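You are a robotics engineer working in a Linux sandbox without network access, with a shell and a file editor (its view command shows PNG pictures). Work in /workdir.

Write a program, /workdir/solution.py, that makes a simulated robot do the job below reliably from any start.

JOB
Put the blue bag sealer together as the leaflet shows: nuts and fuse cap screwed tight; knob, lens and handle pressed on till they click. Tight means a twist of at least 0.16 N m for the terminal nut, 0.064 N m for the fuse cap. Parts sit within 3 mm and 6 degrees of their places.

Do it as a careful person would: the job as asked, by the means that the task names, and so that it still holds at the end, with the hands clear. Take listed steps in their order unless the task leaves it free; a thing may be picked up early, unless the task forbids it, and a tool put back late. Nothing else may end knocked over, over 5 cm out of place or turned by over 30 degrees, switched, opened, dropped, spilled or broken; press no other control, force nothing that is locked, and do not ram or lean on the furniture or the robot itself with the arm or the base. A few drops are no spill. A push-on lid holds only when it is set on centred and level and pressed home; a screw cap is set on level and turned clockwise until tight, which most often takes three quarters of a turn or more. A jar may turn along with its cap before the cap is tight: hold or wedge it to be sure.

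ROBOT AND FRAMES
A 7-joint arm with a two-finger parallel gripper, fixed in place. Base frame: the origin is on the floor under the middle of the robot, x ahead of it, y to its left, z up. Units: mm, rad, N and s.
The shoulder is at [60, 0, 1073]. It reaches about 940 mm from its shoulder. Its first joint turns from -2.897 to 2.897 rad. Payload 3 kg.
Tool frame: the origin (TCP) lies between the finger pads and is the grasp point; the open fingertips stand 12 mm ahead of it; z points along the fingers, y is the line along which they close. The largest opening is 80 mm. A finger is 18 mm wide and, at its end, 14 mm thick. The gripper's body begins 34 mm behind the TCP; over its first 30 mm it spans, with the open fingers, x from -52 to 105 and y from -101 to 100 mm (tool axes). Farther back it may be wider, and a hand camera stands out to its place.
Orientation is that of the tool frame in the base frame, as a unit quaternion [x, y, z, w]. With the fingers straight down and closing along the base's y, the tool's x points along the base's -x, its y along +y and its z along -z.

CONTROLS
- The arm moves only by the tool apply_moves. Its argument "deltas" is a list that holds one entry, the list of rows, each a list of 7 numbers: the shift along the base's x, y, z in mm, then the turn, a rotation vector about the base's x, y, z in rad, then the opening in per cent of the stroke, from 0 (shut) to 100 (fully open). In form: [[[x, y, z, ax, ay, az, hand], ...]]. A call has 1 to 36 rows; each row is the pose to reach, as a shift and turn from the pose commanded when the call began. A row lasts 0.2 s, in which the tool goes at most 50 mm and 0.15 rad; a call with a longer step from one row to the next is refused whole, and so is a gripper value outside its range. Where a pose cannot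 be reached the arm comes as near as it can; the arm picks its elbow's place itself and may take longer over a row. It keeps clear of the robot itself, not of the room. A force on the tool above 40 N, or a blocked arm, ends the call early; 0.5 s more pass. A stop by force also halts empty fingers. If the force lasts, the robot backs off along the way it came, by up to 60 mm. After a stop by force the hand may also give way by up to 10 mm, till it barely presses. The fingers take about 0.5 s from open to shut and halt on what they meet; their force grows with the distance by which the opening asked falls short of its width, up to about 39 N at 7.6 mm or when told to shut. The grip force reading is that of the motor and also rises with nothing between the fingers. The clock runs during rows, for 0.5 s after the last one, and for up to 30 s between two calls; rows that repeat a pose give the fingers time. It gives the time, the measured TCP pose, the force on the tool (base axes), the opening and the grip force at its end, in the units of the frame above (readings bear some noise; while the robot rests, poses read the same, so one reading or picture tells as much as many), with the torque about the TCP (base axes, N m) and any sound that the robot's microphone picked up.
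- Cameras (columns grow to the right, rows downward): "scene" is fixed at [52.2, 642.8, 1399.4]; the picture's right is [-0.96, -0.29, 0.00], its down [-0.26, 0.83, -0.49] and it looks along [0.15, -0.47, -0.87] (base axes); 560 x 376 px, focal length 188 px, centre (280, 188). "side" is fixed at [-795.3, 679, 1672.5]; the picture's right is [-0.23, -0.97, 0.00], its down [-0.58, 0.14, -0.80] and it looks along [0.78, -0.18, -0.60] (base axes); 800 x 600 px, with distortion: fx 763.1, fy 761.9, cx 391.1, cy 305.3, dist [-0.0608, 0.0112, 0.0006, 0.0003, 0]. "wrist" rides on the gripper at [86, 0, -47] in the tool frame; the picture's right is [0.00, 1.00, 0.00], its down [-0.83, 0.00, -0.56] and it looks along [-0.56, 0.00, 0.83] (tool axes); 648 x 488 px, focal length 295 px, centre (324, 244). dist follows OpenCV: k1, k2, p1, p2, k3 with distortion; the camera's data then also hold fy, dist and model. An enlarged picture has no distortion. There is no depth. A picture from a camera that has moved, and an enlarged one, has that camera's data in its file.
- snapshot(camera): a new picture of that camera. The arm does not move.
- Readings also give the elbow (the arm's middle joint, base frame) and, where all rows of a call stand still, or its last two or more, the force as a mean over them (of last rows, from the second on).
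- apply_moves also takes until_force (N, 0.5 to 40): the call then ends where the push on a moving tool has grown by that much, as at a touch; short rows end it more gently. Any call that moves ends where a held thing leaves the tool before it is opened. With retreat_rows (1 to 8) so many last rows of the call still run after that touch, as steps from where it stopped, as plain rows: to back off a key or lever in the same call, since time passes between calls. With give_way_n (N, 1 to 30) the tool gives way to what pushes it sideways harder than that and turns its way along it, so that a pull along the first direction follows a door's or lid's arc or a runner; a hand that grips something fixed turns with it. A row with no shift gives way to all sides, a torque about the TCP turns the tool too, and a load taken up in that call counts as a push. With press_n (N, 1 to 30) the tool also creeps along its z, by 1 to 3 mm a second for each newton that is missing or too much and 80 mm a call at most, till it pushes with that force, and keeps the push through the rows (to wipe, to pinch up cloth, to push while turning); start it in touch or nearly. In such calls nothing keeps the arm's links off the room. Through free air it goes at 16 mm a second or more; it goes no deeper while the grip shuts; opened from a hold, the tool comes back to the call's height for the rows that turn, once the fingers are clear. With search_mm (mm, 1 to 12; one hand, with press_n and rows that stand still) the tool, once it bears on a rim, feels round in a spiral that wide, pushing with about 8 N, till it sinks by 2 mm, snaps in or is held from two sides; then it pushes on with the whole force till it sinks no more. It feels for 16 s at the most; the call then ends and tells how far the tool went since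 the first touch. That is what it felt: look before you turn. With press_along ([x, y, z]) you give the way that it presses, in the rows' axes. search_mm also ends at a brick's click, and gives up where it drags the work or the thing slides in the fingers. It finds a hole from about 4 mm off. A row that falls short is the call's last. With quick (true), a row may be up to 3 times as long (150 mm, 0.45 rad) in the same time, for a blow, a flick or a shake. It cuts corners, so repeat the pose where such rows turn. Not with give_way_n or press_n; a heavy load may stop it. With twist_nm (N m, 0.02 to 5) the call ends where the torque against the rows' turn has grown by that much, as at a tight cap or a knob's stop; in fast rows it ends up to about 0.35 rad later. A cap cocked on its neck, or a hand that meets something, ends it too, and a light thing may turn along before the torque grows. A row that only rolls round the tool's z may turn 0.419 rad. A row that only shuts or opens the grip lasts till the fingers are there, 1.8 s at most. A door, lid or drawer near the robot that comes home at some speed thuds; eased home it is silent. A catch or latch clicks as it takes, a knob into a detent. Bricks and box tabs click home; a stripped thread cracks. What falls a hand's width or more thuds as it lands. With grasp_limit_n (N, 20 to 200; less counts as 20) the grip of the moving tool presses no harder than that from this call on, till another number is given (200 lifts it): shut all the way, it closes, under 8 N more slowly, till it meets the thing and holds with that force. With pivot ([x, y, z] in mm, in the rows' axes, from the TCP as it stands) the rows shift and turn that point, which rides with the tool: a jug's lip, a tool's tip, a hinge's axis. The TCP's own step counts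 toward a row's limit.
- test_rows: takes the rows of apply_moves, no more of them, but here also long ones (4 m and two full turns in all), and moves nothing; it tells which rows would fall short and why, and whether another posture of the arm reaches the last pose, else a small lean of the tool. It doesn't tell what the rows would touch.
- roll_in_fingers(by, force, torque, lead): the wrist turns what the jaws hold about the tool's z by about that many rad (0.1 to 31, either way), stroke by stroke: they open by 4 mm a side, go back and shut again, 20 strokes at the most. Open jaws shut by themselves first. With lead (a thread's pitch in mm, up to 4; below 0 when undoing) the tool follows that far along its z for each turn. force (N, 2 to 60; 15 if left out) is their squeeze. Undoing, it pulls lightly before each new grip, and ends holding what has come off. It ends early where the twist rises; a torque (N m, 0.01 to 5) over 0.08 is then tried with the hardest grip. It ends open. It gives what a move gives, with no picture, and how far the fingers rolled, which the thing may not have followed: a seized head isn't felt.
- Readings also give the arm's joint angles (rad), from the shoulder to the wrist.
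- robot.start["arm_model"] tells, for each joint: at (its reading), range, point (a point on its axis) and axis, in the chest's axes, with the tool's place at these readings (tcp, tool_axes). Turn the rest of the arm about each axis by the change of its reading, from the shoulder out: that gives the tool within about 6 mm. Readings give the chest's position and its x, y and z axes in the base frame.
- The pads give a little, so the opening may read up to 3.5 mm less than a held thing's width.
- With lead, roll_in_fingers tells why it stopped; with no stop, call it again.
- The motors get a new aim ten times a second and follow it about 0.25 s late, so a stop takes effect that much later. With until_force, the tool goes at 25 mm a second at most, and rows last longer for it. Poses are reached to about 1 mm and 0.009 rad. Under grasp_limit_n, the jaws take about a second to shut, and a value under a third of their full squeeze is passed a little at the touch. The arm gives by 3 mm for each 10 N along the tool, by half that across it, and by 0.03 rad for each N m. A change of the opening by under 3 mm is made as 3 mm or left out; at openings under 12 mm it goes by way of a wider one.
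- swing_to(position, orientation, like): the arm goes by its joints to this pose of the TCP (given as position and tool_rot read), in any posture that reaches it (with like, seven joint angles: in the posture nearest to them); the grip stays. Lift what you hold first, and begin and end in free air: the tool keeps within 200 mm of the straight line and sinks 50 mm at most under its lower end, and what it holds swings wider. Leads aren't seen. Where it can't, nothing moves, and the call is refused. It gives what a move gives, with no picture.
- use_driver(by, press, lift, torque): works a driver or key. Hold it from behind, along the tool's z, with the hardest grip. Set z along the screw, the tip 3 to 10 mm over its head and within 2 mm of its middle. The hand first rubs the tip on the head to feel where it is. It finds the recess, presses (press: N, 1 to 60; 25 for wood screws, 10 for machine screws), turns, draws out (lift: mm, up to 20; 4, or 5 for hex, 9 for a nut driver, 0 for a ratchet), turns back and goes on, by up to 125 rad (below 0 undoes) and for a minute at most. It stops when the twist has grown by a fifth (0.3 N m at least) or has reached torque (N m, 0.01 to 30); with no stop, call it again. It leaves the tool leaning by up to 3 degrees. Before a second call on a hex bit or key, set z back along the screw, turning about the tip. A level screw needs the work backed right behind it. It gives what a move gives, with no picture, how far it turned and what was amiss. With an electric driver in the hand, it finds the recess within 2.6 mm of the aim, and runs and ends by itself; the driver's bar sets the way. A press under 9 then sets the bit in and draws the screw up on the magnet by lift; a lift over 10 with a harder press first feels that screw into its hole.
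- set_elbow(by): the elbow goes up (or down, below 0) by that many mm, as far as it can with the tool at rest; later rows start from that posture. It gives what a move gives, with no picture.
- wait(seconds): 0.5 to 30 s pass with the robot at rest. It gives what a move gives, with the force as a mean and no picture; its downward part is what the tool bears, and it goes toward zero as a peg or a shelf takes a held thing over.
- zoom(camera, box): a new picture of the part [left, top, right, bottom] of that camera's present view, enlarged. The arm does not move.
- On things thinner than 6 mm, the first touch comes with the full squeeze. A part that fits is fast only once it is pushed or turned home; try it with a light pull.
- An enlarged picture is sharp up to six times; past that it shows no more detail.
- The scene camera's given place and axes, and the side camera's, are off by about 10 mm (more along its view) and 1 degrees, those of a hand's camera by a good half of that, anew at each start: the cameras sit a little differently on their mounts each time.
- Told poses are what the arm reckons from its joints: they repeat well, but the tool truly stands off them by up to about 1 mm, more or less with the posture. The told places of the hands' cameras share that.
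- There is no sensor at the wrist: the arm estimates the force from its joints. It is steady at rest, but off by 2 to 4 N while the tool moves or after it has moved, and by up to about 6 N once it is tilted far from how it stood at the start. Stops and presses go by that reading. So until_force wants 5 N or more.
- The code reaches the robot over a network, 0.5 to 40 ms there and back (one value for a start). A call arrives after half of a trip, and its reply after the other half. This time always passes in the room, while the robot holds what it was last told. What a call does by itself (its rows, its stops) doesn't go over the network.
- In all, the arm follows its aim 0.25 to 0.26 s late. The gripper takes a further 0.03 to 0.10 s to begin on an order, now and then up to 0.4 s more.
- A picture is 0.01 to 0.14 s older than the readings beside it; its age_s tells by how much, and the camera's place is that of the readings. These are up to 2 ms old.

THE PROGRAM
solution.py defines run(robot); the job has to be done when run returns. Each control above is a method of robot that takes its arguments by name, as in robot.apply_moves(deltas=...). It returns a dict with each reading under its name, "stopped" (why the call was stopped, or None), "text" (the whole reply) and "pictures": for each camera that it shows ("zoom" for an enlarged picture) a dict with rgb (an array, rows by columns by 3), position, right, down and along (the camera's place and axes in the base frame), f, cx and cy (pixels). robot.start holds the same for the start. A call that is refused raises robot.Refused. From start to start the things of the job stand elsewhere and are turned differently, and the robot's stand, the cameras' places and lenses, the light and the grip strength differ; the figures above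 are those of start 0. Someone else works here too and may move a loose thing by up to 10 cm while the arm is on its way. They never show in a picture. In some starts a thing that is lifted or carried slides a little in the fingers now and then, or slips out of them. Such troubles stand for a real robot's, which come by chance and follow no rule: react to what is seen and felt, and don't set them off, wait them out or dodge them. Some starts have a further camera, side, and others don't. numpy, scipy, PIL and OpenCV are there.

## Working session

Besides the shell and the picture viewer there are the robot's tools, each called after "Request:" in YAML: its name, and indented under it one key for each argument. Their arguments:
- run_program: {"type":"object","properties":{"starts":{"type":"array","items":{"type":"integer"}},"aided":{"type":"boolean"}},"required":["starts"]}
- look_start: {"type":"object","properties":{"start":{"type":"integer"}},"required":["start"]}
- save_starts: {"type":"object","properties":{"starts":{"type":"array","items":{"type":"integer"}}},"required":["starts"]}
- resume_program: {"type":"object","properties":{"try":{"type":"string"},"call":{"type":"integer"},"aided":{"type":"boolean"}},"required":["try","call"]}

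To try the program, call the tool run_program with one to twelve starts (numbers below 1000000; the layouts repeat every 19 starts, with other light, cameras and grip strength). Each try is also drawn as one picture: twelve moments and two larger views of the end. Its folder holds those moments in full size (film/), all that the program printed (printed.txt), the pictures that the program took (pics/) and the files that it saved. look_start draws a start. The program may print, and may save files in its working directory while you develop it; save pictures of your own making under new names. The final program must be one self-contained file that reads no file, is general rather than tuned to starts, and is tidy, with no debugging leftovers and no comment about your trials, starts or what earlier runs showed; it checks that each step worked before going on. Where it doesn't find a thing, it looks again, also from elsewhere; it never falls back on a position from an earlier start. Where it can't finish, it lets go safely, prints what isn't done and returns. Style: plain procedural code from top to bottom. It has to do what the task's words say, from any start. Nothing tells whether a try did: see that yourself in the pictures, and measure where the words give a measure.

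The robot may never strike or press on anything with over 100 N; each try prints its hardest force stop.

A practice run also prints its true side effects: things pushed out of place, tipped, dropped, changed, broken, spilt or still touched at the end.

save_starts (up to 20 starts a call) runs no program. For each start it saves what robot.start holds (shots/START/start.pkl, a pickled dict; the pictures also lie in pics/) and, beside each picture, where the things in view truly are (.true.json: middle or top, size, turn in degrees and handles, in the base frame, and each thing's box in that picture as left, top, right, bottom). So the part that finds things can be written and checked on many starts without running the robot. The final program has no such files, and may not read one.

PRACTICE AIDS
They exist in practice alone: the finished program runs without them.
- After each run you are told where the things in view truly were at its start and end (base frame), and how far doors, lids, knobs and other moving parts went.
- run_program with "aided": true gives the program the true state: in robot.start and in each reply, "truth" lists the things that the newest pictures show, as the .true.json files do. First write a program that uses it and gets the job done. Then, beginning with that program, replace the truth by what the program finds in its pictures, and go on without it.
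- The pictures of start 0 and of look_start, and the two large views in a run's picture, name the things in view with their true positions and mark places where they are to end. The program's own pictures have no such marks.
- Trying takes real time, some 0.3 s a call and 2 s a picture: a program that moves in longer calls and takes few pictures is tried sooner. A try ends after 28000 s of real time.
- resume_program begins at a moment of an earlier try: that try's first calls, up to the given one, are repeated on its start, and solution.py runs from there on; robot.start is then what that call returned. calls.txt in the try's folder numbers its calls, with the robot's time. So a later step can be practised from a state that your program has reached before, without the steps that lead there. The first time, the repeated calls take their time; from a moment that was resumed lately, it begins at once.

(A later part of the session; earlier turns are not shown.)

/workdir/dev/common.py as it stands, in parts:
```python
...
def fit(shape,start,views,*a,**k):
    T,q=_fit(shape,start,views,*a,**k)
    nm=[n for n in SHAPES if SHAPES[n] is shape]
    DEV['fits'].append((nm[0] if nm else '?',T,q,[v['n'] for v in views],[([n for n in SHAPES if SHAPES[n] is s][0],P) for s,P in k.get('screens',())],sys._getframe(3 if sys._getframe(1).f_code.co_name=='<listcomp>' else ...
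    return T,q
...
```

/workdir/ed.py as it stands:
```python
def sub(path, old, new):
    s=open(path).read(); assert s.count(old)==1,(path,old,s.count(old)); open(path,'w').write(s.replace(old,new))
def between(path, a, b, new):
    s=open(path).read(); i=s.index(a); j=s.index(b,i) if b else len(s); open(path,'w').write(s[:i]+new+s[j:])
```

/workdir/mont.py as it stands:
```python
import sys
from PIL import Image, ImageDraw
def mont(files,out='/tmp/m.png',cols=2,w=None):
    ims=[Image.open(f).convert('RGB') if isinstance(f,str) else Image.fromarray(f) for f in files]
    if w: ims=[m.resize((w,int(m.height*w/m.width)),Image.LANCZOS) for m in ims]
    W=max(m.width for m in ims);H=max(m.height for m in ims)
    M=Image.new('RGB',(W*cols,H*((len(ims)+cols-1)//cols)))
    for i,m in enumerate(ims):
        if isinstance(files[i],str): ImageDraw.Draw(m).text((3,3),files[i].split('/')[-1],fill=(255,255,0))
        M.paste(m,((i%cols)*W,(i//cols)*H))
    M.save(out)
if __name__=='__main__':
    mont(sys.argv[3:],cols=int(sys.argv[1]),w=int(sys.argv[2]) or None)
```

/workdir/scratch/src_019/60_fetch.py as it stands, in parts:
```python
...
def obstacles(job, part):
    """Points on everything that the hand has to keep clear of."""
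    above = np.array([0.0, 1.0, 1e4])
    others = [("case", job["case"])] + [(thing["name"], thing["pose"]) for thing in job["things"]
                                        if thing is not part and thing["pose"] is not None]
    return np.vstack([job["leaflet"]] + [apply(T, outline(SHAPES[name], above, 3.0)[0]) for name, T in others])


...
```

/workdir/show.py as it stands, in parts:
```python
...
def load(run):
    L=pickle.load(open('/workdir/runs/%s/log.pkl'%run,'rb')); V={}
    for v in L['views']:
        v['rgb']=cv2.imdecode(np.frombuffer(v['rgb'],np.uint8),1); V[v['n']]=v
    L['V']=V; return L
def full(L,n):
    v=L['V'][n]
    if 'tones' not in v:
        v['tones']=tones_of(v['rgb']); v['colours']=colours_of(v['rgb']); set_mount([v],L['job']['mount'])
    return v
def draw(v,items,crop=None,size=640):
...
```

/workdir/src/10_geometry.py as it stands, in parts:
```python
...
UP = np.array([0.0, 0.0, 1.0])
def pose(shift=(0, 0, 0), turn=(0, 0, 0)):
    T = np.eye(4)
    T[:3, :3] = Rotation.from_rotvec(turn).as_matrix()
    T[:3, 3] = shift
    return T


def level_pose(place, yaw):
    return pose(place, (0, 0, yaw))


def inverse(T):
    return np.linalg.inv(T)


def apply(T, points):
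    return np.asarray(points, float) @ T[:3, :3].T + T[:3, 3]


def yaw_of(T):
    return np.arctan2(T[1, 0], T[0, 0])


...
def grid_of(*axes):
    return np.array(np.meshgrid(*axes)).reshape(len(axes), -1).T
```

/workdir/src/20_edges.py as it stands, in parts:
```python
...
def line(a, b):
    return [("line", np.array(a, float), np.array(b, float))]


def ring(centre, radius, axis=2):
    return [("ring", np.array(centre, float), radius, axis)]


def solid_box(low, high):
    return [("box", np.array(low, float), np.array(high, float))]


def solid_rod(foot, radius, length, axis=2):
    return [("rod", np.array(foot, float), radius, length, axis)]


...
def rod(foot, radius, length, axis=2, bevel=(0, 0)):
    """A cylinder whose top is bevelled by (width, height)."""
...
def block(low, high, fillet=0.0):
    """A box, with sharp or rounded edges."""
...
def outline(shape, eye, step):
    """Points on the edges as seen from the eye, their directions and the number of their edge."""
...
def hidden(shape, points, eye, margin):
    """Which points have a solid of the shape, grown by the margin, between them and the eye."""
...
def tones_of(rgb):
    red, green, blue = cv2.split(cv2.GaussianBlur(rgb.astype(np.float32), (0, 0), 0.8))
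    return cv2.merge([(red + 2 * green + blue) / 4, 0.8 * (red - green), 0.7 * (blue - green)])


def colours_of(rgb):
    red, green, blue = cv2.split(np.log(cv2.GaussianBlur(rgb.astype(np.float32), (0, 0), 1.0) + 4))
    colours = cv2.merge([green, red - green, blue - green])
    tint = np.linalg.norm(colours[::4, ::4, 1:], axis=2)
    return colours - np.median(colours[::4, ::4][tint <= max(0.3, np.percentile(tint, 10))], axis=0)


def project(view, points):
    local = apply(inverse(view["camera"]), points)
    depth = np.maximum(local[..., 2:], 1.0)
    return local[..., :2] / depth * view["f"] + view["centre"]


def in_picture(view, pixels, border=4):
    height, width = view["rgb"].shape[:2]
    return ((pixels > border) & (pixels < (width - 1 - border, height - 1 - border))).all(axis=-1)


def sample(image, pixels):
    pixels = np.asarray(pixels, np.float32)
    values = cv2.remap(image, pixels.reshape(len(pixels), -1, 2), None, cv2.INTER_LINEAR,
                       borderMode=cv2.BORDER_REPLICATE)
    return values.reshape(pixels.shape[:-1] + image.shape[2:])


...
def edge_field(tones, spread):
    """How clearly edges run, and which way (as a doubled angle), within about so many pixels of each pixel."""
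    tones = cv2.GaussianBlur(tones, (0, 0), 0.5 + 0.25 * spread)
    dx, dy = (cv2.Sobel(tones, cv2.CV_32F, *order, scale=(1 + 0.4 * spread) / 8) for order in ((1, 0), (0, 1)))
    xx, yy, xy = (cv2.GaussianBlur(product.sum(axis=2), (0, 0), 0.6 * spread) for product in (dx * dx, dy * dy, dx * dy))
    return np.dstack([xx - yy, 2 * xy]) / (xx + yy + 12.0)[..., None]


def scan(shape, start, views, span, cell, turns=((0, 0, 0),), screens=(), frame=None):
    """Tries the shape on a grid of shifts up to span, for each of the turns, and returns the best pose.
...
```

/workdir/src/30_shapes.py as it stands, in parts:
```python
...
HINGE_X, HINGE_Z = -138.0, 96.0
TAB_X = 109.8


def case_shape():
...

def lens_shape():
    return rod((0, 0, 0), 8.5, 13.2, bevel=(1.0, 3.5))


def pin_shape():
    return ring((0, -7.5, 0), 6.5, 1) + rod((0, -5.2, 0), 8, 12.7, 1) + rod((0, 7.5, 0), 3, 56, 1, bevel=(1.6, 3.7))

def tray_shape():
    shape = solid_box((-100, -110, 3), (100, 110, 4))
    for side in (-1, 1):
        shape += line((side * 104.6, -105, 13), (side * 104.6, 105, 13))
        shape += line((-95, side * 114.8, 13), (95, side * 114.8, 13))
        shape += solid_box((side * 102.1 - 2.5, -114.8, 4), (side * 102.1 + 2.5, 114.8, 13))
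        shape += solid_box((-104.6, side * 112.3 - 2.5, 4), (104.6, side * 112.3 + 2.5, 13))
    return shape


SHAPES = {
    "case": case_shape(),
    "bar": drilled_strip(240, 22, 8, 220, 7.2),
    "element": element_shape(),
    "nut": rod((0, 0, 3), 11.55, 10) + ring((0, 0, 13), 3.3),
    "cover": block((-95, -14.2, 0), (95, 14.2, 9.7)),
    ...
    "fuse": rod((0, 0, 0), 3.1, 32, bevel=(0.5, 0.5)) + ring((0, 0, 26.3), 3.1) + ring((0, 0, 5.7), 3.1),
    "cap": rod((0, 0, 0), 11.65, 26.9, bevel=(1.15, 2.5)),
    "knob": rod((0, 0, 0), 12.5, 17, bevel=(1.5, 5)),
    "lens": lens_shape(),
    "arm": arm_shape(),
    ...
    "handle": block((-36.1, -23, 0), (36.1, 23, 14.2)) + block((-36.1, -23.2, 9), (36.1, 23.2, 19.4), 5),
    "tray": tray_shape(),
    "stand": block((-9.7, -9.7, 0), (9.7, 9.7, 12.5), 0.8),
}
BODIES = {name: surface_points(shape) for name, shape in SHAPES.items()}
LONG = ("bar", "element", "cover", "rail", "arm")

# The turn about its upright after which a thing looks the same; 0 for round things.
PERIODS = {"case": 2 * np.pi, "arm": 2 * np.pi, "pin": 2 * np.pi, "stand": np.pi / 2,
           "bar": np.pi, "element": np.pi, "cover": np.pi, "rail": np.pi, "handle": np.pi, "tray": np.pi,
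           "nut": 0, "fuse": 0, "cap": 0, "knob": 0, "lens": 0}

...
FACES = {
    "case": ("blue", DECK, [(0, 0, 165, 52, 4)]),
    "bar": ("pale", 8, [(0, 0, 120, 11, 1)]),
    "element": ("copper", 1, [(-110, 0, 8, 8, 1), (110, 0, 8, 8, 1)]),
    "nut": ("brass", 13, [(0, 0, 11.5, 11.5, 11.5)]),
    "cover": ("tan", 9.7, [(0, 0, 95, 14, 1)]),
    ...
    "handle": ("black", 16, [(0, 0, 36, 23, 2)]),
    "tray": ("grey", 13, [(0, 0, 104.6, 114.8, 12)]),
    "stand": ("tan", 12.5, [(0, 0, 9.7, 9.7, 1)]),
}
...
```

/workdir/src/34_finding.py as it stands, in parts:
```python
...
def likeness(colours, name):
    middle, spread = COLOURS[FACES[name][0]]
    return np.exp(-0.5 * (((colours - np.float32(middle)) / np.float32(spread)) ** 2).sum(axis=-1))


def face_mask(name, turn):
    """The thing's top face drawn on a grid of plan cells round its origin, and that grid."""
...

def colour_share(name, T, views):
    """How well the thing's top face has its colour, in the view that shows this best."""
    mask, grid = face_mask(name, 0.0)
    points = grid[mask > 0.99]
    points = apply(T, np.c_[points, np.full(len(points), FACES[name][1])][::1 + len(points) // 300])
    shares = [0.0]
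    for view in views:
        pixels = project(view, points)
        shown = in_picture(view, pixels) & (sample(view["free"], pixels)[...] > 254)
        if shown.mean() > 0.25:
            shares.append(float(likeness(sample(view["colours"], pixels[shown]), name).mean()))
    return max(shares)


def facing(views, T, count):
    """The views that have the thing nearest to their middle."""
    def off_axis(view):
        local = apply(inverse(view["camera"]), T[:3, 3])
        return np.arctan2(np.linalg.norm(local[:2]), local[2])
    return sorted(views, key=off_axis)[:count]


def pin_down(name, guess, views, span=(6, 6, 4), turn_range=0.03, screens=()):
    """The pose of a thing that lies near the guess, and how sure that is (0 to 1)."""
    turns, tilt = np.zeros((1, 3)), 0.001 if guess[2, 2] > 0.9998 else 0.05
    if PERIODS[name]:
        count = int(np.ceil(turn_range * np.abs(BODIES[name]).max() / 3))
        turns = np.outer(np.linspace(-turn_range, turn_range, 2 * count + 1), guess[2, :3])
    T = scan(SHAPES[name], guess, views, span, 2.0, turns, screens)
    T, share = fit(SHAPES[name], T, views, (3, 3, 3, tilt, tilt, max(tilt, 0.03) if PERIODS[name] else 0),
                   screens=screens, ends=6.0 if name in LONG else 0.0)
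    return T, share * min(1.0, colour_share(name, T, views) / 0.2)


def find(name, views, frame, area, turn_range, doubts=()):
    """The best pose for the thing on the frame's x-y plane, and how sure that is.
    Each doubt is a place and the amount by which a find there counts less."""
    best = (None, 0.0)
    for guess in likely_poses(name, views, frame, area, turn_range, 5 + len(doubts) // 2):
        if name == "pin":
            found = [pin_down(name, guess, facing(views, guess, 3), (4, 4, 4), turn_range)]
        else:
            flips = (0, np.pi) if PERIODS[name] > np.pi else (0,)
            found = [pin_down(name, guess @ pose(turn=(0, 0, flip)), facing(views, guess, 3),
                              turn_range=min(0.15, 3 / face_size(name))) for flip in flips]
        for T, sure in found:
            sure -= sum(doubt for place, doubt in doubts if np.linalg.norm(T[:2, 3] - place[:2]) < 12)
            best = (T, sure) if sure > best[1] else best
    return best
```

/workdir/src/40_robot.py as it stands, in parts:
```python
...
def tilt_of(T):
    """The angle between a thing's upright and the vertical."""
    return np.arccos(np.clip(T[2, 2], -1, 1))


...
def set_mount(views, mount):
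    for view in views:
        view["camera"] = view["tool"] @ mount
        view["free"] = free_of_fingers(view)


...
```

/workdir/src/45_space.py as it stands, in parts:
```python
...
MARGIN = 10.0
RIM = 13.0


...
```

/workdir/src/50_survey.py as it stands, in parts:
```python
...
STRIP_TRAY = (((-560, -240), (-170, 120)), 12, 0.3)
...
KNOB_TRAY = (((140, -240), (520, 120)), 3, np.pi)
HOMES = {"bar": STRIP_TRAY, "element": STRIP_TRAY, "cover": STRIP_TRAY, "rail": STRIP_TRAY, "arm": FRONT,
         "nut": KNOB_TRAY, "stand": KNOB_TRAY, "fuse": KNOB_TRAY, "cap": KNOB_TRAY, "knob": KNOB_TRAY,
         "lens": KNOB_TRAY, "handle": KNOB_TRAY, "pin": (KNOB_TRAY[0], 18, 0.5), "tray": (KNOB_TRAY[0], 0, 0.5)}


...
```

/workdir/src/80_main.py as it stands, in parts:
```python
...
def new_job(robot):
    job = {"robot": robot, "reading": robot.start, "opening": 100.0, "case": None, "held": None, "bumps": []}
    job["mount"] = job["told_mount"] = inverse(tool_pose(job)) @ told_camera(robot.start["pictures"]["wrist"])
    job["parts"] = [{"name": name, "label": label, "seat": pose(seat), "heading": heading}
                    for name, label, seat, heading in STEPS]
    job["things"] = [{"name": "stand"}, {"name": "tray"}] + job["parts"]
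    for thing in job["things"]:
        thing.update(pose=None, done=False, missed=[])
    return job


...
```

```bash
cd /workdir && nproc && free -g | head -2 && cat ed.py
cat > scratch/e1.py <<'EOF'
from ed import *
# shapes: trays with thin rims, and the strips' rack
between('src/30_shapes.py','def tray_shape():','SHAPES = {','''def tray_shape(half_length):
    shape = solid_box((-half_length, -115, 3), (half_length, 115, 4))
    for side in (-1, 1):
        shape += line((side * (half_length - 0.4), -105, RIM), (side * (half_length - 0.4), 105, RIM))
        shape += line((10 - half_length, side * 114.8, RIM), (half_length - 10, side * 114.8, RIM))
        shape += solid_box((side * (half_length - 1.5) - 1.5, -115, 4), (side * (half_length - 1.5) + 1.5, 115, RIM))
        shape += solid_box((-half_length, side * 113.5 - 1.5, 4), (half_length, side * 113.5 + 1.5, RIM))
    return shape


''')
sub('src/30_shapes.py','''    "tray": tray_shape(),
''','''    "tray": tray_shape(105),
    "rack": tray_shape(140) + block((-50, -99, 4), (-44, 99, 12)) + block((44, -99, 4), (50, 99, 12)),
''')
sub('src/30_shapes.py','TAB_X = 109.8\n','TAB_X = 109.8\nRIM = 13.0\n')
sub('src/45_space.py','RIM = 13.0\n','')
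sub('src/30_shapes.py','"handle": np.pi, "tray": np.pi,\n           "nut"','"handle": np.pi,\n           "tray": np.pi, "rack": np.pi, "nut"')
sub('src/30_shapes.py','''    "tray": ("grey", 13, [(0, 0, 104.6, 114.8, 12)]),
''','''    "tray": ("grey", RIM, [(0, 0, 104.6, 114.8, 12)]),
    "rack": ("grey", RIM, [(0, 0, 139.6, 114.8, 12)]),
''')
sub('src/30_shapes.py','LONG = ("bar", "element", "cover", "rail", "arm")\n','LONG = ("bar", "element", "cover", "rail", "arm")\nGROUNDED = ("case", "tray", "rack")\n')
sub('src/34_finding.py','''    T = scan(SHAPES[name], guess, views, span, 2.0, turns, screens)
    T, share = fit(SHAPES[name], T, views, (3, 3, 3, tilt,''','''    rise = 0.0 if name in ("tray", "rack") else 1.0
    T = scan(SHAPES[name], guess, views, np.multiply(span, (1, 1, rise)), 2.0, turns, screens)
    T, share = fit(SHAPES[name], T, views, (3, 3, 3 * rise, tilt,''')
sub('src/30_shapes.py','GROUNDED = ("case", "tray", "rack")\n','')
sub('src/50_survey.py','''"pin": (KNOB_TRAY[0], 18, 0.5), "tray": (KNOB_TRAY[0], 0, 0.5)}''','''"pin": (KNOB_TRAY[0], 18, 0.5),
         "tray": (KNOB_TRAY[0], 0, 0.5), "rack": (STRIP_TRAY[0], 0, 0.3)}''')
sub('src/80_main.py','[{"name": "stand"}, {"name": "tray"}]','[{"name": name} for name in ("tray", "rack", "stand")]')
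EOF
./py scratch/e1.py && cat > scratch/t_tray2.py <<'EOF'
from show import *
np.set_printoptions(suppress=True,precision=1,linewidth=200)
out=[]
for s in (5,7,8,9,10,11,12,13,16,18):
    L=load('020_start%d'%s); st=pickle.load(open('runs/020_start%d/state_0.pkl'%s,'rb'))
    ov=pickle.load(open('runs/020_start%d/overview.pkl'%s,'rb'))
    for v in ov: v.update(tones=tones_of(v['rgb']),colours=colours_of(v['rgb']))
    set_mount(ov,st['mount'])
    tr={}
    for v in ov:
        for t in L['V'][v['n']]['truth'] or []: tr[t['name']]=t
    C=st['case']; loc=lambda p: apply(inverse(C),p); off=loc(tr['blue sealer case']['centre'])*(1,1,0)
    for nm,k in (('tray','knob tray'),('rack','strip tray')):
        area,h,rg=HOMES[nm]; T,q=find(nm,ov,C,area,rg)
        print(s,nm,round(q,2),(loc(T[:3,3])-loc(tr[k]['centre'])+off)[:2],round(tr[k]['yaw']-np.degrees(yaw_of(T)),1),end='   ')
    print()
    if s in(5,9): out.append(draw(facing(ov,T,1)[0],[('rack',T,[])]))
mont(out,cols=2)
EOF
./py scratch/t_tray2.py
```

```text
2
               total        used        free      shared  buff/cache   available
Mem:               3           0           3           0           0           3
def sub(path, old, new):
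    s=open(path).read(); assert s.count(old)==1,(path,old,s.count(old)); open(path,'w').write(s.replace(old,new))
def between(path, a, b, new):
    s=open(path).read(); i=s.index(a); j=s.index(b,i) if b else len(s); open(path,'w').write(s[:i]+new+s[j:])
5 tray 0.96 [-1.1  0.6] -0.4   5 rack 0.49 [3.6 0.3] -0.0   
7 tray 0.66 [-0.9  2.4] -0.3   7 rack 0.39 [ 3.8 -0.8] -0.2   
8 tray 0.9 [-0.9 -0.2] 0.0   8 rack 0.45 [ 3.6 -0.2] 0.1   
9 tray 0.82 [0.5 0.5] 0.0   9 rack 0.39 [4.7 0. ] 0.4   
10 tray 0.9 [ 0.1 -0. ] 0.0   10 rack 0.44 [3.4 0.1] 0.0   
11 tray 0.84 [ 0.7 -0.6] 0.5   11 rack 0.4 [-2.  -0.3] 0.2   
12 tray 0.87 [-0.5 -0.2] 0.4   12 rack 0.46 [ 4.1 -0.4] 0.1   
13 tray 0.85 [-0.2 -0.7] -0.2   13 rack 0.41 [ 3.7 -0.1] 0.5   
16 tray 0.94 [-1.  -0.7] 0.1   16 rack 0.41 [ 2.4 -0.1] -0.0   
18 tray 0.85 [-0.1 -0.2] 0.7   18 rack 0.44 [ 3.8 -0.6] -0.5   
```

View /tmp/m.png

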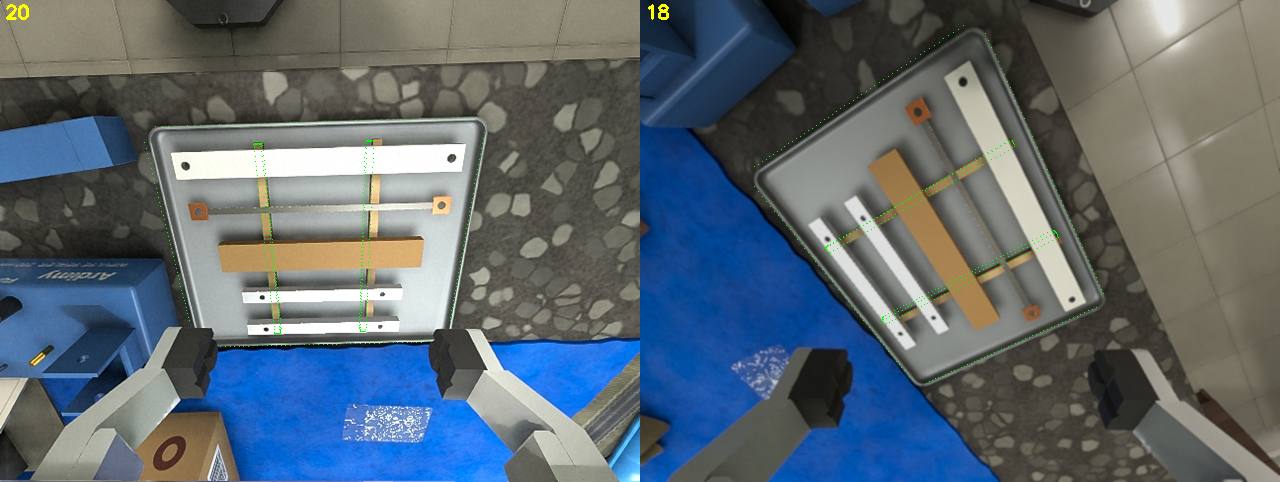

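```bash
cd /workdir && cat > scratch/e2.py <<'EOF'
from ed import *
sub('src/30_shapes.py','block((-50, -99, 4), (-44, 99, 12)) + block((44, -99, 4), (50, 99, 12))','solid_box((-54, -100, 4), (-46, 100, 12)) + solid_box((46, -100, 4), (54, 100, 12))')
EOF
./py scratch/e2.py && ./py scratch/t_tray2.py
```

```text
5 tray 0.96 [-1.1  0.6] -0.4   5 rack 0.94 [0.1 0.2] -0.1   
7 tray 0.66 [-0.9  2.4] -0.3   7 rack 0.89 [ 0.6 -0.6] -0.3   
8 tray 0.9 [-0.9 -0.2] 0.0   8 rack 0.89 [ 0.4 -0.4] 0.1   
9 tray 0.82 [0.5 0.5] 0.0   9 rack 0.93 [1.6 0.3] 0.4   
10 tray 0.9 [ 0.1 -0. ] 0.0   10 rack 0.95 [0.4 0.1] -0.0   
11 tray 0.84 [ 0.7 -0.6] 0.5   11 rack 0.93 [ 0.6 -0.1] 0.2   
12 tray 0.87 [-0.5 -0.2] 0.4   12 rack 0.94 [ 0.7 -0.4] 0.0   
13 tray 0.85 [-0.2 -0.7] -0.2   13 rack 0.95 [0.3 0.3] 0.4   
16 tray 0.94 [-1.  -0.7] 0.1   16 rack 0.92 [-0.4  0.2] -0.0   
18 tray 0.85 [-0.1 -0.2] 0.7   18 rack 0.97 [ 0.5 -0.3] -0.5   
```

```bash
cd /workdir && ./py show.py 020_start5 237:lens 239:lens 202:lens 204:lens && cp /tmp/m.png /tmp/m7.png; ls start0/pics runs/00[1-4]*/pics 2>/dev/null | head -30
```

```text
237 [('lens', 0.76, 'pin_down'), ('lens', 0.76, 'pin_down')]
239 [('lens', 0.68, 'pin_down'), ('lens', 0.64, 'pin_down')]
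202 [('lens', 0.73, 'pin_down'), ('lens', 0.74, 'pin_down')]
204 [('lens', 0.78, 'pin_down'), ('lens', 0.89, 'pin_down')]
runs/002_start6/pics:
000_scene.json
000_scene.png
000_side.json
000_side.png
000_wrist.json
000_wrist.png
001_zoom.json
001_zoom.png
002_zoom.json
002_zoom.png
003_zoom.json
003_zoom.png
004_zoom.json
004_zoom.png
005_zoom.json
005_zoom.png
006_zoom.json
006_zoom.png
007_zoom.json
007_zoom.png

runs/003_start0/pics:
000_scene.json
000_scene.png
000_side.json
000_side.png
000_wrist.json
000_wrist.png
002_wrist.json
```

View /tmp/m7.png

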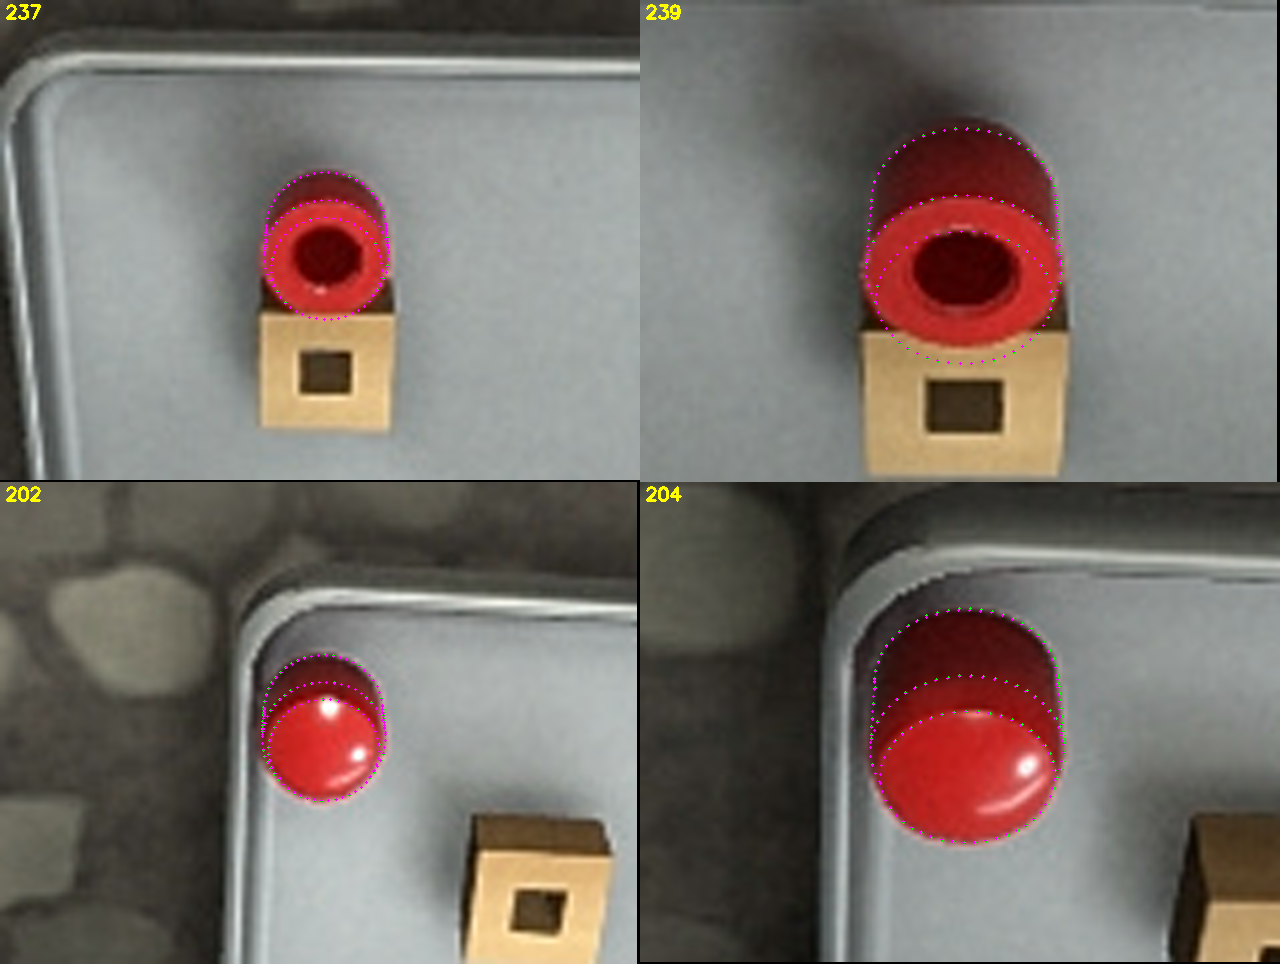

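```bash
cd /workdir && grep -l "look#.* False" runs/01[5-9]*/dev.txt | head; cp -r src scratch/src_020 && cat > scratch/e3.py <<'EOF'
from ed import *
S='src/30_shapes.py'
sub(S,'''def lens_shape():
    return rod((0, 0, 0), 8.5, 13.2, bevel=(1.0, 3.5))


''','')
sub(S,'"lens": lens_shape(),','"lens": rod((0, 0, 0), 8.5, 13.2, bevel=(1.0, 3.5)) + solid_rod((0, 0, 0), 5, 14.8) + ring((0, 0, 0), 4.4),')
sub(S,'"knob": rod((0, 0, 0), 12.5, 17, bevel=(1.5, 5)),','"knob": rod((0, 0, 0), 12.5, 17, bevel=(1.5, 5)) + ring((0, 0, 0), 3.4),')
sub(S,'"cap": rod((0, 0, 0), 11.65, 26.9, bevel=(1.15, 2.5)),','"cap": rod((0, 0, 0), 11.65, 26.9, bevel=(1.15, 2.5)) + ring((0, 0, 0), 8.2),')
sub(S,'"nut": rod((0, 0, 3), 11.55, 10) + ring((0, 0, 13), 3.3),','"nut": rod((0, 0, 3), 11.55, 10) + ring((0, 0, 13), 3.3) + rod((0, 0, 0), 7, 3) + ring((0, 0, 0), 3.3),')
sub(S,'LONG = (','MIDDLES = {name: (body.min(axis=0) + body.max(axis=0)) / 2 for name, body in BODIES.items()}\nREVERSIBLE = ("bar", "element", "rail", "fuse")\nLONG = (')

F='src/34_finding.py'
between(F,'def colour_share','def facing','''def inner_points(name, count):
    """About so many points inside the thing, where it has its colour."""
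    mask, grid = face_mask(name, 0.0)
    points = grid[mask > 0.99]
    points = points[np.random.default_rng(0).permutation(len(points))[:count]]
    return np.c_[points, np.full(len(points), 0.7 * FACES[name][1])]


def colour_share(name, T, views):
    """How well the thing has its colour, in the view that shows this best."""
    points, shares = apply(T, inner_points(name, 300)), [0.0]
    for view in views:
        pixels = project(view, points)
        shown = in_picture(view, pixels) & (sample(view["free"], pixels) > 254)
        if shown.mean() > 0.25:
            shares.append(float(likeness(sample(view["colours"], pixels[shown]), name).mean()))
    return max(shares)


''')
between(F,'def pin_down','def find(','''def flipped(name, T):
    return T @ pose(2 * MIDDLES[name], (np.pi, 0, 0))


def righted(name, T):
    """The same pose, told with the thing's upright as near to the vertical as its symmetry allows."""
    if name in REVERSIBLE and T[2, 2] < -0.3:
        T = flipped(name, T)
    if name == "pin":
        return T @ pose(turn=(0, np.arctan2(T[2, 0], T[2, 2]), 0))
    if not PERIODS[name] and abs(T[2, 2]) < 0.999:
        return T @ pose(turn=(0, 0, np.arctan2(T[2, 1], T[2, 0])))
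    return T


def telling_turns(name):
    """For each of the thing's axes, whether a turn about it shows."""
    return np.array([True, name != "pin", PERIODS[name] > 0])


def pin_down(name, guess, views, span=(6, 6, 4), turn_range=0.03, screens=()):
    """The pose of a thing that lies near the guess, and how sure that is (0 to 1)."""
    plumb, rise = np.abs(guess[2, :3]), 0.0 if name in ("tray", "rack") else 1.0
    slack = np.where(plumb > 0.9, 0.03, 0.001) if plumb.max() > 0.9998 else np.full(3, 0.05)
    count = int(np.ceil(turn_range * np.abs(BODIES[name]).max() / 3)) * telling_turns(name)[plumb.argmax()]
    turns = np.outer(np.arange(-count, count + 1) * turn_range / max(count, 1), UP)
    frame = level_pose(guess[:3, 3], yaw_of(guess))
    T = scan(SHAPES[name], guess, views, np.multiply(span, (1, 1, rise)), 2.0, turns, screens, frame)
    T, share = fit(SHAPES[name], T, views, (3, 3, 3 * rise, *slack * telling_turns(name)),
                   screens=screens, ends=6.0 if name in LONG else 0.0)
    return righted(name, T), share * min(1.0, colour_share(name, T, views) / 0.2)


''')
open('src/36_hunting.py','w').write('''

# ---------------------------------------------------------------- finding a part that may lie any way up

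MAP_CELL = 3.0
MAP_LOW, MAP_HIGH = np.array([-800.0, -450.0]), np.array([800.0, 350.0])

# The ways a part can come to rest: its turn, and after how many half turns about the vertical it looks the same.
FLAT, ON_SIDE, ON_BACK, ON_END = (0, 0, 0), (np.pi / 2, 0, 0), (np.pi, 0, 0), (0, np.pi / 2, 0)
ROUND_RESTS = [(FLAT, 0), (ON_END, 2), (ON_BACK, 0)]
RESTS = {
    "bar": [(FLAT, 1), (ON_SIDE, 1)], "rail": [(FLAT, 1), (ON_SIDE, 1)], "element": [(FLAT, 1)],
    "cover": [(FLAT, 1), (ON_SIDE, 2), (ON_BACK, 1)], "fuse": [(FLAT, 0), (ON_END, 1)],
    "nut": ROUND_RESTS, "cap": ROUND_RESTS, "knob": ROUND_RESTS, "lens": ROUND_RESTS,
    "arm": [(FLAT, 2), (ON_SIDE, 2), ((-np.pi / 2, 0, 0), 2)], "pin": [((0, 0, -np.pi / 2), 2), (ON_SIDE, 0)],
    "handle": [(FLAT, 1), (ON_SIDE, 2), (ON_BACK, 1), (ON_END, 2)],
}


def height_map(points, radius):
    """The greatest height of the points (in the case's frame) within the radius of each cell."""
    points = points[((points[:, :2] > MAP_LOW) & (points[:, :2] < MAP_HIGH)).all(axis=1)]
    columns, rows = np.round((points[:, :2] - MAP_LOW) / MAP_CELL).astype(int).T
    heights = np.zeros(((MAP_HIGH - MAP_LOW) / MAP_CELL).astype(int)[::-1] + 2, np.float32)
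    np.maximum.at(heights, (rows, columns), points[:, 2])
    size = 2 * max(1, round(radius / MAP_CELL)) + 1
    return cv2.dilate(heights, cv2.getStructuringElement(cv2.MORPH_ELLIPSE, (size, size)))


def height_at(heights, spots):
    return sample(heights, np.round((spots - MAP_LOW) / MAP_CELL))


def resting_poses(name, rest, yaw, spots, heights):
    """The part's poses with its middle over each of the spots, as it lies on the two highest things under it."""
    body = apply(pose(turn=rest), BODIES[name] - MIDDLES[name])
    half = body[:, 0].max()
    stations = np.linspace(4 - half, half - 4, 2 * int(np.ceil(half / 10))) * (half > 15)
    underside = [body[np.abs(body[:, 0] - station) < 5 + 10 * (half < 15), 2].min() for station in stations]
    needed = height_at(heights, spots[:, None] + np.outer(stations, (np.cos(yaw), np.sin(yaw)))) - underside
    left, right = grid_of(*np.split(np.arange(len(stations)), 2)).T
    slopes = (needed[:, right] - needed[:, left]) / np.maximum(stations[right] - stations[left], 1)
    levels = needed[:, left] - slopes * stations[left]
    slope = np.take_along_axis(slopes, levels.argmax(axis=1)[:, None], axis=1)
    poses = np.tile(np.eye(4), (len(spots), 1, 1))
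    pitched = Rotation.from_rotvec(-np.arctan(slope) * (0, 1, 0)).as_matrix()
    poses[:, :3, :3] = level_pose((0, 0, 0), yaw)[:3, :3] @ pitched @ pose(turn=rest)[:3, :3]
    poses[:, :3, 3] = np.c_[spots, levels.max(axis=1)] - poses[:, :3, :3] @ MIDDLES[name]
    return poses


def rough_scores(name, poses, views, fields, inner):
    """How well each of many like poses has edges where the part has its outline, and its colour inside."""
    edges, colour, weight = 0.0, 0.0, 0.5
    for view, (field, likely) in zip(views, fields):
        eye = apply(inverse(poses[len(poses) // 2]), view["camera"][:3, 3])
        points, ways, _ = outline(SHAPES[name], eye, 3.0)
        shown = np.flatnonzero(~hidden(SHAPES[name], points, eye, -0.12))
        shown = shown[np.linspace(0, len(shown) - 1, min(len(shown), 40)).astype(int)]
        local = (inverse(view["camera"]) @ poses).astype(np.float32).transpose(1, 0, 2).reshape(-1, 4)
        points = np.c_[np.vstack([points[shown], inner]), np.ones(len(shown) + len(inner))]
        x, y, z = (local @ np.float32(points.T)).reshape(4, len(poses), -1)[:3]
        dx, dy, dz = (local[:, :3] @ np.float32(ways[shown].T)).reshape(4, len(poses), -1)[:3]
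        x, y, count = x / np.maximum(z, 1), y / np.maximum(z, 1), len(shown)
        dx, dy = dx - x[:, :count] * dz, dy - y[:, :count] * dz
        columns, rows = (np.float32(view["f"]) * ray + np.float32(centre) for ray, centre in zip((x, y), view["centre"]))
        found = cv2.remap(field, columns[:, :count], rows[:, :count], cv2.INTER_NEAREST)
        along = (found[..., 0] * (dy * dy - dx * dx) - 2 * found[..., 1] * dx * dy) / (dx * dx + dy * dy + 1e-3)
        edges, weight = edges + along.mean(axis=1), weight + found[..., 2].mean(axis=1)
        colour = colour + cv2.remap(likely, columns[:, count:], rows[:, count:], cv2.INTER_NEAREST).mean(axis=1)
    return edges / weight * np.clip(colour / weight / 0.3, 0.1, 1.0)


def likely_rests(name, views, frame, points, centre, radius):
    """The resting poses round the centre (in the frame) that suit the views best, each of them different."""
    cell, inner, found, fields = 4.0 if name in LONG else 2.5, inner_points(name, 12), [], []
    for view in views:
        scale = view["f"] / np.linalg.norm(view["camera"][:3, 3] - apply(frame, (*centre, 0)))
        field = np.dstack([edge_field(view["tones"], max(1.0, 0.6 * cell * scale)), np.ones_like(view["free"])])
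        free = np.float32(view["free"] > 0)
        fields.append((np.float32(field) * free[..., None], likeness(view["colours"], name) * free))
    for rest, period in RESTS[name]:
        half, width, _ = apply(pose(turn=rest), BODIES[name] - MIDDLES[name]).max(axis=0)
        heights = height_map(apply(inverse(frame), points), 3 if name in ("element", "pin") else min(half, width) - 4)
        along, across = (step * np.arange(-(radius // step), radius // step + 1) for step in (max(cell, half / 12), cell))
        grid = grid_of(along, across)
        grid = grid[np.hypot(*grid.T) <= radius]
        for yaw in np.arange(0, period * np.pi + 1e-6, min(0.3, cell / half)):
            poses = frame @ resting_poses(name, rest, yaw, centre + grid @ level_pose((0, 0, 0), -yaw)[:2, :2], heights)
            scores = rough_scores(name, poses, views, fields, inner)
            found += [(scores[best], poses[best], rest) for best in np.argsort(-scores)[:3 if period else 30]]
    chosen = []
    for _, T, rest in sorted(found, key=lambda candidate: -candidate[0]):
        middle = apply(T, MIDDLES[name])
        alike = [other for other, its_rest in chosen if its_rest == rest
                 and np.linalg.norm(apply(other, MIDDLES[name]) - middle) < (25 if name in LONG else 8)]
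        if all((T[:3, :3] * other[:3, :3]).sum() < 2.9 for other in alike) and len(alike) < 3 and len(chosen) < 16:
            chosen.append((T, rest))
    return [T for T, _ in chosen]


def overlap_share(name, T, others):
    """How much of the part would lie inside the other things (pairs of shape and pose)."""
    inside = np.zeros(1, bool)
    for shape, place in others:
        points = apply(inverse(place) @ T, inner_points(name, 60))
        inside = inside | hidden(shape, points, points + 1e-3, -0.3)
    return inside.mean()


def settle(name, guess, views, screens):
    """Like pin_down, for a part that may be propped up on something."""
    T, sure = pin_down(name, guess, views, (4, 4, 4), 0.04 if name in LONG else 0.15, screens)
    pitch, roll = (0.03, 0.2) if name in LONG else (0.25, 0.25)
    tilts = grid_of(roll * np.arange(-2, 3), pitch * np.arange(-2, 3), [0])
    frame = level_pose(apply(T, MIDDLES[name]), yaw_of(guess) if abs(guess[2, 0]) < 0.9 else 0)
    propped = scan(SHAPES[name], T, views, (4, 4, 6), 2.0, tilts, screens, frame)
    propped, better = pin_down(name, propped, views, (0, 0, 0), 0.0, screens)
    return (propped, better - 0.06) if better - 0.06 > sure else (T, sure)


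def hunt(name, views, frame, points, others, centre, radius, doubts=()):
    """The best pose for the part round the centre, lying on the points and clear of the others; and how sure that is."""
    found = []
    for guess in likely_rests(name, views, frame, points, centre, radius):
        found.append(pin_down(name, guess, views, (4, 4, 4), 0.04 if name in LONG else 0.15, others))

    def merit(candidate):
        T, sure = candidate
        sure -= sum(doubt for place, doubt in doubts if np.linalg.norm(T[:2, 3] - place[:2]) < 12)
        return T, sure - overlap_share(name, T, others)

    found = sorted(map(merit, found), key=lambda candidate: -candidate[1])[:4]
    return max(found + [merit(settle(name, T, views, others)) for T, _ in found], key=lambda candidate: candidate[1])
''')
EOF
./py scratch/e3.py && cat > scratch/t_hunt0.py <<'EOF'
from show import *
import time
np.set_printoptions(suppress=True,precision=1,linewidth=200)
NAME={'blue sealer case':'case','insulating bar':'bar','heating element':'element','clamp rail':'rail','strip cover':'cover','ceramic fuse':'fuse','blue pressure arm':'arm','hinge pin':'pin','terminal nut':'nut','fuse cap':'cap','timer knob':'knob','lamp lens':'lens','arm handle':'handle','knob tray':'tray'}
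for s in (5,9):
    st=pickle.load(open('runs/020_start%d/state_0.pkl'%s,'rb'))
    ov=pickle.load(open('runs/020_start%d/overview.pkl'%s,'rb'))
    for v in ov: v.update(tones=tones_of(v['rgb']),colours=colours_of(v['rgb']))
    set_mount(ov,st['mount']); C=st['case']
    st['things'].append(dict(name='rack',pose=find('rack',ov,C,HOMES['rack'][0],.3)[0]))
    for p in st['parts']:
        if p['name'] in('fuse','pin'): continue
        t=time.time(); others=[(SHAPES['case'],C)]+[(SHAPES[q['name']],q['pose']) for q in st['things'] if q is not p]
        T,q=hunt(p['name'],facing(ov,p['pose'],3),C,obstacles(st,p),others,apply(inverse(C),p['pose'][:3,3])[:2]+(40,-30),160)
        D=inverse(p['pose'])@T; print(s,p['name'],round(q,2),D[:3,3],'tilt %.2f'%tilt_of(T),'%.1fs'%(time.time()-t))
EOF
./py scratch/t_hunt0.py
```

```text
runs/017_start1/dev.txt
runs/017_start2/dev.txt
runs/017_start4/dev.txt
runs/019_start10/dev.txt
runs/019_start9/dev.txt
5 bar 0.93 [ 0. -0. -0.] tilt 0.00 9.4s
5 element 0.85 [ 0.  0. -0.] tilt 0.00 10.6s
5 nut 0.92 [-0.3  0.4 -1. ] tilt 0.00 5.6s
5 nut 0.84 [-0.  0. -0.] tilt 0.00 6.6s
5 cover 0.83 [-0.   0.   9.7] tilt 3.14 12.6s
5 rail 0.92 [ 0. -0.  0.] tilt 0.00 8.6s
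5 rail 0.85 [ 0.  0. -0.] tilt 0.00 8.8s
5 cap 0.82 [ 0.  -0.   0.1] tilt 0.00 7.1s
5 knob 0.88 [-0.  0. -0.] tilt 0.00 6.0s
5 lens 0.79 [-0.  0.  0.] tilt 0.00 5.6s
5 arm 0.68 [-0. -0.  0.] tilt 0.00 23.9s
5 handle 0.77 [ 0.2  0.5 15.9] tilt 3.10 21.5s
9 bar 0.84 [ 0. -0. -0.] tilt 0.00 10.6s
9 element 0.8 [ 0.  0. -0.] tilt 0.00 10.6s
9 nut 0.76 [-0. -0. -0.] tilt 0.00 5.3s
9 nut 0.7 [-0. -0. -0.] tilt 0.00 5.7s
9 cover 0.78 [0.  0.  9.6] tilt 3.14 10.5s
9 rail 0.87 [ 0.  0. -0.] tilt 0.00 8.9s
9 rail 0.82 [-0.  0. -0.] tilt 0.00 9.1s
9 cap 0.6 [-3.1 11.5  4.3] tilt 1.57 7.2s
9 knob 0.65 [ 0.4 -0.5  1.3] tilt 0.00 5.7s
9 lens 0.72 [ 0.6  0.5 -3.4] tilt 0.00 5.3s
9 arm 0.57 [-0.  0. -0.] tilt 0.00 24.9s
9 handle 0.65 [-0.  -0.1 -0.2] tilt 0.00 21.0s
```

```bash
cd /workdir && for d in 017_start1 017_start2 017_start4 019_start10 019_start9; do echo "== $d"; head -1 runs/$d/dev.txt | tr -d "'" | cut -c1-520; awk '/^## /{h=$0} /look#.* False/{if(n++<2){print h,$0; k=7}} k>0&&/found|TRUE/{print; } {k--}' runs/$d/dev.txt | cut -c1-130; done
```

```text
== 017_start1
  spotted [(stand, (364, -136, 4, 0.03)), (tray, (301, -69, 0, 0.05)), (bar, (-339, -152, 12, -0.07)), (element, (-336, -110, 12, -0.07)), (nut, (333, -145, 4, 0.0)), (nut, (378, -105, 3, -0.0)), (cover, (-333, -66, 12, -0.07)), (rail, (-327, 17, 12, -0.07)), (rail, (-330, -22, 12, -0.07)), (fuse, (364, -136, 4, 0.03)), (cap, (232, -72, 5, 0.0)), (knob, (297, -81, 4, -0.0)), (lens, (412, 14, 0, 0.0)), (arm, (9, -136, 0, -0.06)), (pin, (360, -39, 17, 0.04)), (handle, (256, -10, 5, 0.05))]
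## front clamp rail    look#220 False 0.40 0.30 None at None
  found [-315.2 -176.7    4.5] [  0   0 -78]
   TRUE clamp rail [34.8 -8.8 63.9] yaw 0 tilt 0 [60. 69.]
   TRUE clamp rail [35.8 34.4 63.9] yaw 1 tilt 0 [60. 69.]
## front clamp rail    look#234 False 0.51 0.51 None at None
  found [-314.8 -176.8    5.3] [  0   0 -78]
   TRUE clamp rail [34.8 -8.8 63.9] yaw 0 tilt 0 [60. 69.]
   TRUE clamp rail [35.8 34.4 63.9] yaw 1 tilt 0 [60. 69.]
== 017_start2
  spotted [(stand, (390, -142, 4, -0.0)), (tray, (329, -70, -2, -0.01)), (bar, (-358, -148, 12, -0.07)), (element, (-355, -106, 12, -0.07)), (nut, (340, -21, 5, -0.0)), (nut, (340, -21, 5, -0.0)), (cover, (-352, -62, 11, -0.07)), (rail, (-346, 21, 12, -0.07)), (rail, (-349, -18, 11, -0.07)), (fuse, (390, -142, 4, -0.0)), (cap, (421, -143, 3, -0.0)), (knob, (343, -78, 4, -0.0)), (lens, (288, -91, 3, 0.0)), (arm, (11, -124, 0, -0.17)), (pin, (391, -47, 20, -0.03)), (handle, (260, 3, 4, -1.52))]
## terminal nut at the free end    look#104 False 0.00 0.00 None at None
  found [ 351.7 -141.     4.3] [0 0 0]
   TRUE terminal nut [-75.3  11.7  76.1] yaw 142 tilt 0 [69. 82.]
   TRUE terminal nut [ 352.6 -141.6   11.1] yaw 35 tilt 0 [ 4. 17.]
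## fuse    look#223 False 0.48 0.48 None at None
  found [ 388.6 -143.     2.3] [ 0  0 -3]
   TRUE ceramic fuse [ 389.1 -143.3   19.2] yaw -1 tilt 0 [ 4. 36.]
== 017_start4
  spotted [(stand, (354, -161, 4, -0.02)), (tray, (295, -90, 0, -0.03)), (bar, (-342, -122, 12, -0.08)), (element, (-339, -80, 12, -0.08)), (nut, (288, -164, 4, -0.0)), (nut, (228, -163, 4, -0.0)), (cover, (-336, -36, 12, -0.08)), (rail, (-330, 48, 12, -0.08)), (rail, (-333, 8, 12, -0.08)), (fuse, (354, -161, 4, -0.02)), (cap, (230, -100, 4, -0.0)), (knob, (294, -115, 4, 0.0)), (lens, (380, -123, 4, 0.0)), (arm, (1, -131, 0, -0.09)), (pin, (357, -64, 18, -0.04)), (handle, (255, -26, 5, -0.02))]
## fuse    look#227 False 0.49 0.47 None at None
  found [ 352.5 -161.2    4. ] [  0   0 -20]
## fuse    look#241 False 0.48 0.48 None at None
  found [ 352.4 -161.1    3.9] [  0   0 -21]
== 019_start10
  spotted [(stand, (358, -136, 4, -0.01)), (tray, (299, -63, -1, -0.02)), (bar, (-331, -130, 12, -0.0)), (element, (-331, -88, 13, -0.0)), (nut, (246, -146, 4, -0.0)), (nut, (182, -188, 0, -0.0)), (cover, (-331, -44, 12, 0.0)), (rail, (-331, 41, 12, -0.0)), (rail, (-331, 0, 12, -0.0)), (fuse, (358, -136, 4, -0.01)), (cap, (320, -160, 5, -0.0)), (knob, (270, -95, 4, -0.0)), (lens, (324, -72, 3, -0.0)), (arm, (-12, -150, 0, 2.86)), (pin, (361, -39, 17, -0.03)), (handle, (258, -2, 5, -0.02))]
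## terminal nut by the hinge    look#60 False 0.44 0.00 [-0.  0.  0.] [0 0 0] at [ 244.8 -144.5    1.9] [-1  0  0]
  found [ 284.7 -150.     4.1] [0 0 0]
   TRUE terminal nut [ 181.  -187.3    5.8] yaw -31 tilt 0 [ 0. 13.]
== 019_start9
  spotted [(stand, (358, -141, 4, -0.01)), (tray, (300, -70, 1, -0.03)), (bar, (-365, -137, 11, -0.07)), (element, (-362, -95, 11, -0.07)), (nut, (293, -145, 4, 0.0)), (nut, (228, -119, 4, 0.0)), (cover, (-359, -51, 11, -0.07)), (rail, (-353, 32, 12, -0.07)), (rail, (-356, -8, 12, -0.07)), (fuse, (358, -141, 4, -0.01)), (cap, (249, -167, 4, 0.0)), (knob, (295, -82, 4, 0.0)), (lens, (414, -125, -1, -0.0)), (arm, (-16, -134, 0, -0.22)), (pin, (362, -44, 17, -0.04)), (handle, (253, 4, 5, 0.52))]
## pressure arm    look#500 False 0.38 0.38 [ 0. -0.  0.] [0 0 0] at [ 6.3 13.  80.1] [-13 -20   9]
   TRUE blue pressure arm [ -18.8 -133.6   22.1] yaw -12 tilt 0 [ 0. 45.]
## pressure arm    look#537 False 0.39 0.39 [0. 0. 0.] [0 0 0] at [ 5.8 13.1 80.2] [-12 -20   9]
   TRUE blue pressure arm [ -18.8 -132.2   22.2] yaw -12 tilt 0 [ 0. 45.]
```

```bash
cd /workdir && ./py -c "
import pickle
s=pickle.load(open('shots/0/start.pkl','rb'))
m=s['arm_model']
print({k:v for k,v in m.items() if k!='joints'} if isinstance(m,dict) else '')
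for j in (m['joints'] if isinstance(m,dict) and 'joints' in m else []): print(j)
print([k for k in s])
"; grep -h "test_" runs/*/printed.txt | head -3
```

```text
{'at': [0.48206, -0.599, -0.08133, 2.6714, -0.05201, 1.06832, 0.43965], 'range': [[-2.86234, 2.86234], [-1.72788, 1.72788], [-2.86234, 2.86234], [0.10472, 3.03687], [-2.86234, 2.86234], [-0.57596, 3.12414], [-3.64774, 2.07694]], 'point': [[60.0, 0.0, 0.0], [60.0, 0.0, 0.0], [-97.9, -82.6, 261.0], [-34.6, -57.1, 307.3], [307.6, 99.3, 194.6], [307.6, 99.3, 194.6], [387.2, 136.8, 87.6]], 'axis': [[0.0, 0.0, 1.0], [-0.4636, 0.8861, 0.0], [-0.4996, -0.2614, 0.8259], [-0.4026, 0.9142, 0.0458], [0.7929, 0.3733, -0.4816], [-0.4258, 0.9048, 0.0003], [-0.0002, 0.0002, -1.0]], 'slides': [False, False, False, False, False, False, False], 'tcp': [387.2, 136.8, -12.4], 'tool_axes': [[-1.0, -0.0002, 0.0002], [-0.0002, 1.0, 0.0002], [-0.0002, 0.0002, -1.0]]}
['stopped', 'text', 't', 'position', 'tool_rot', 'wrist_force', 'ft_torque', 'width', 'finger_force', 'joint angles', 'elbow', 'chest position', 'chest axes', 'pictures', 'arm_model']
  #1 test_ {}  F None M None w None | would fall short: row 1 (row 1: the arm is stretched; short by 159.0 mm and 0.0 rad; no clear posture reaches the last pose from here)
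```

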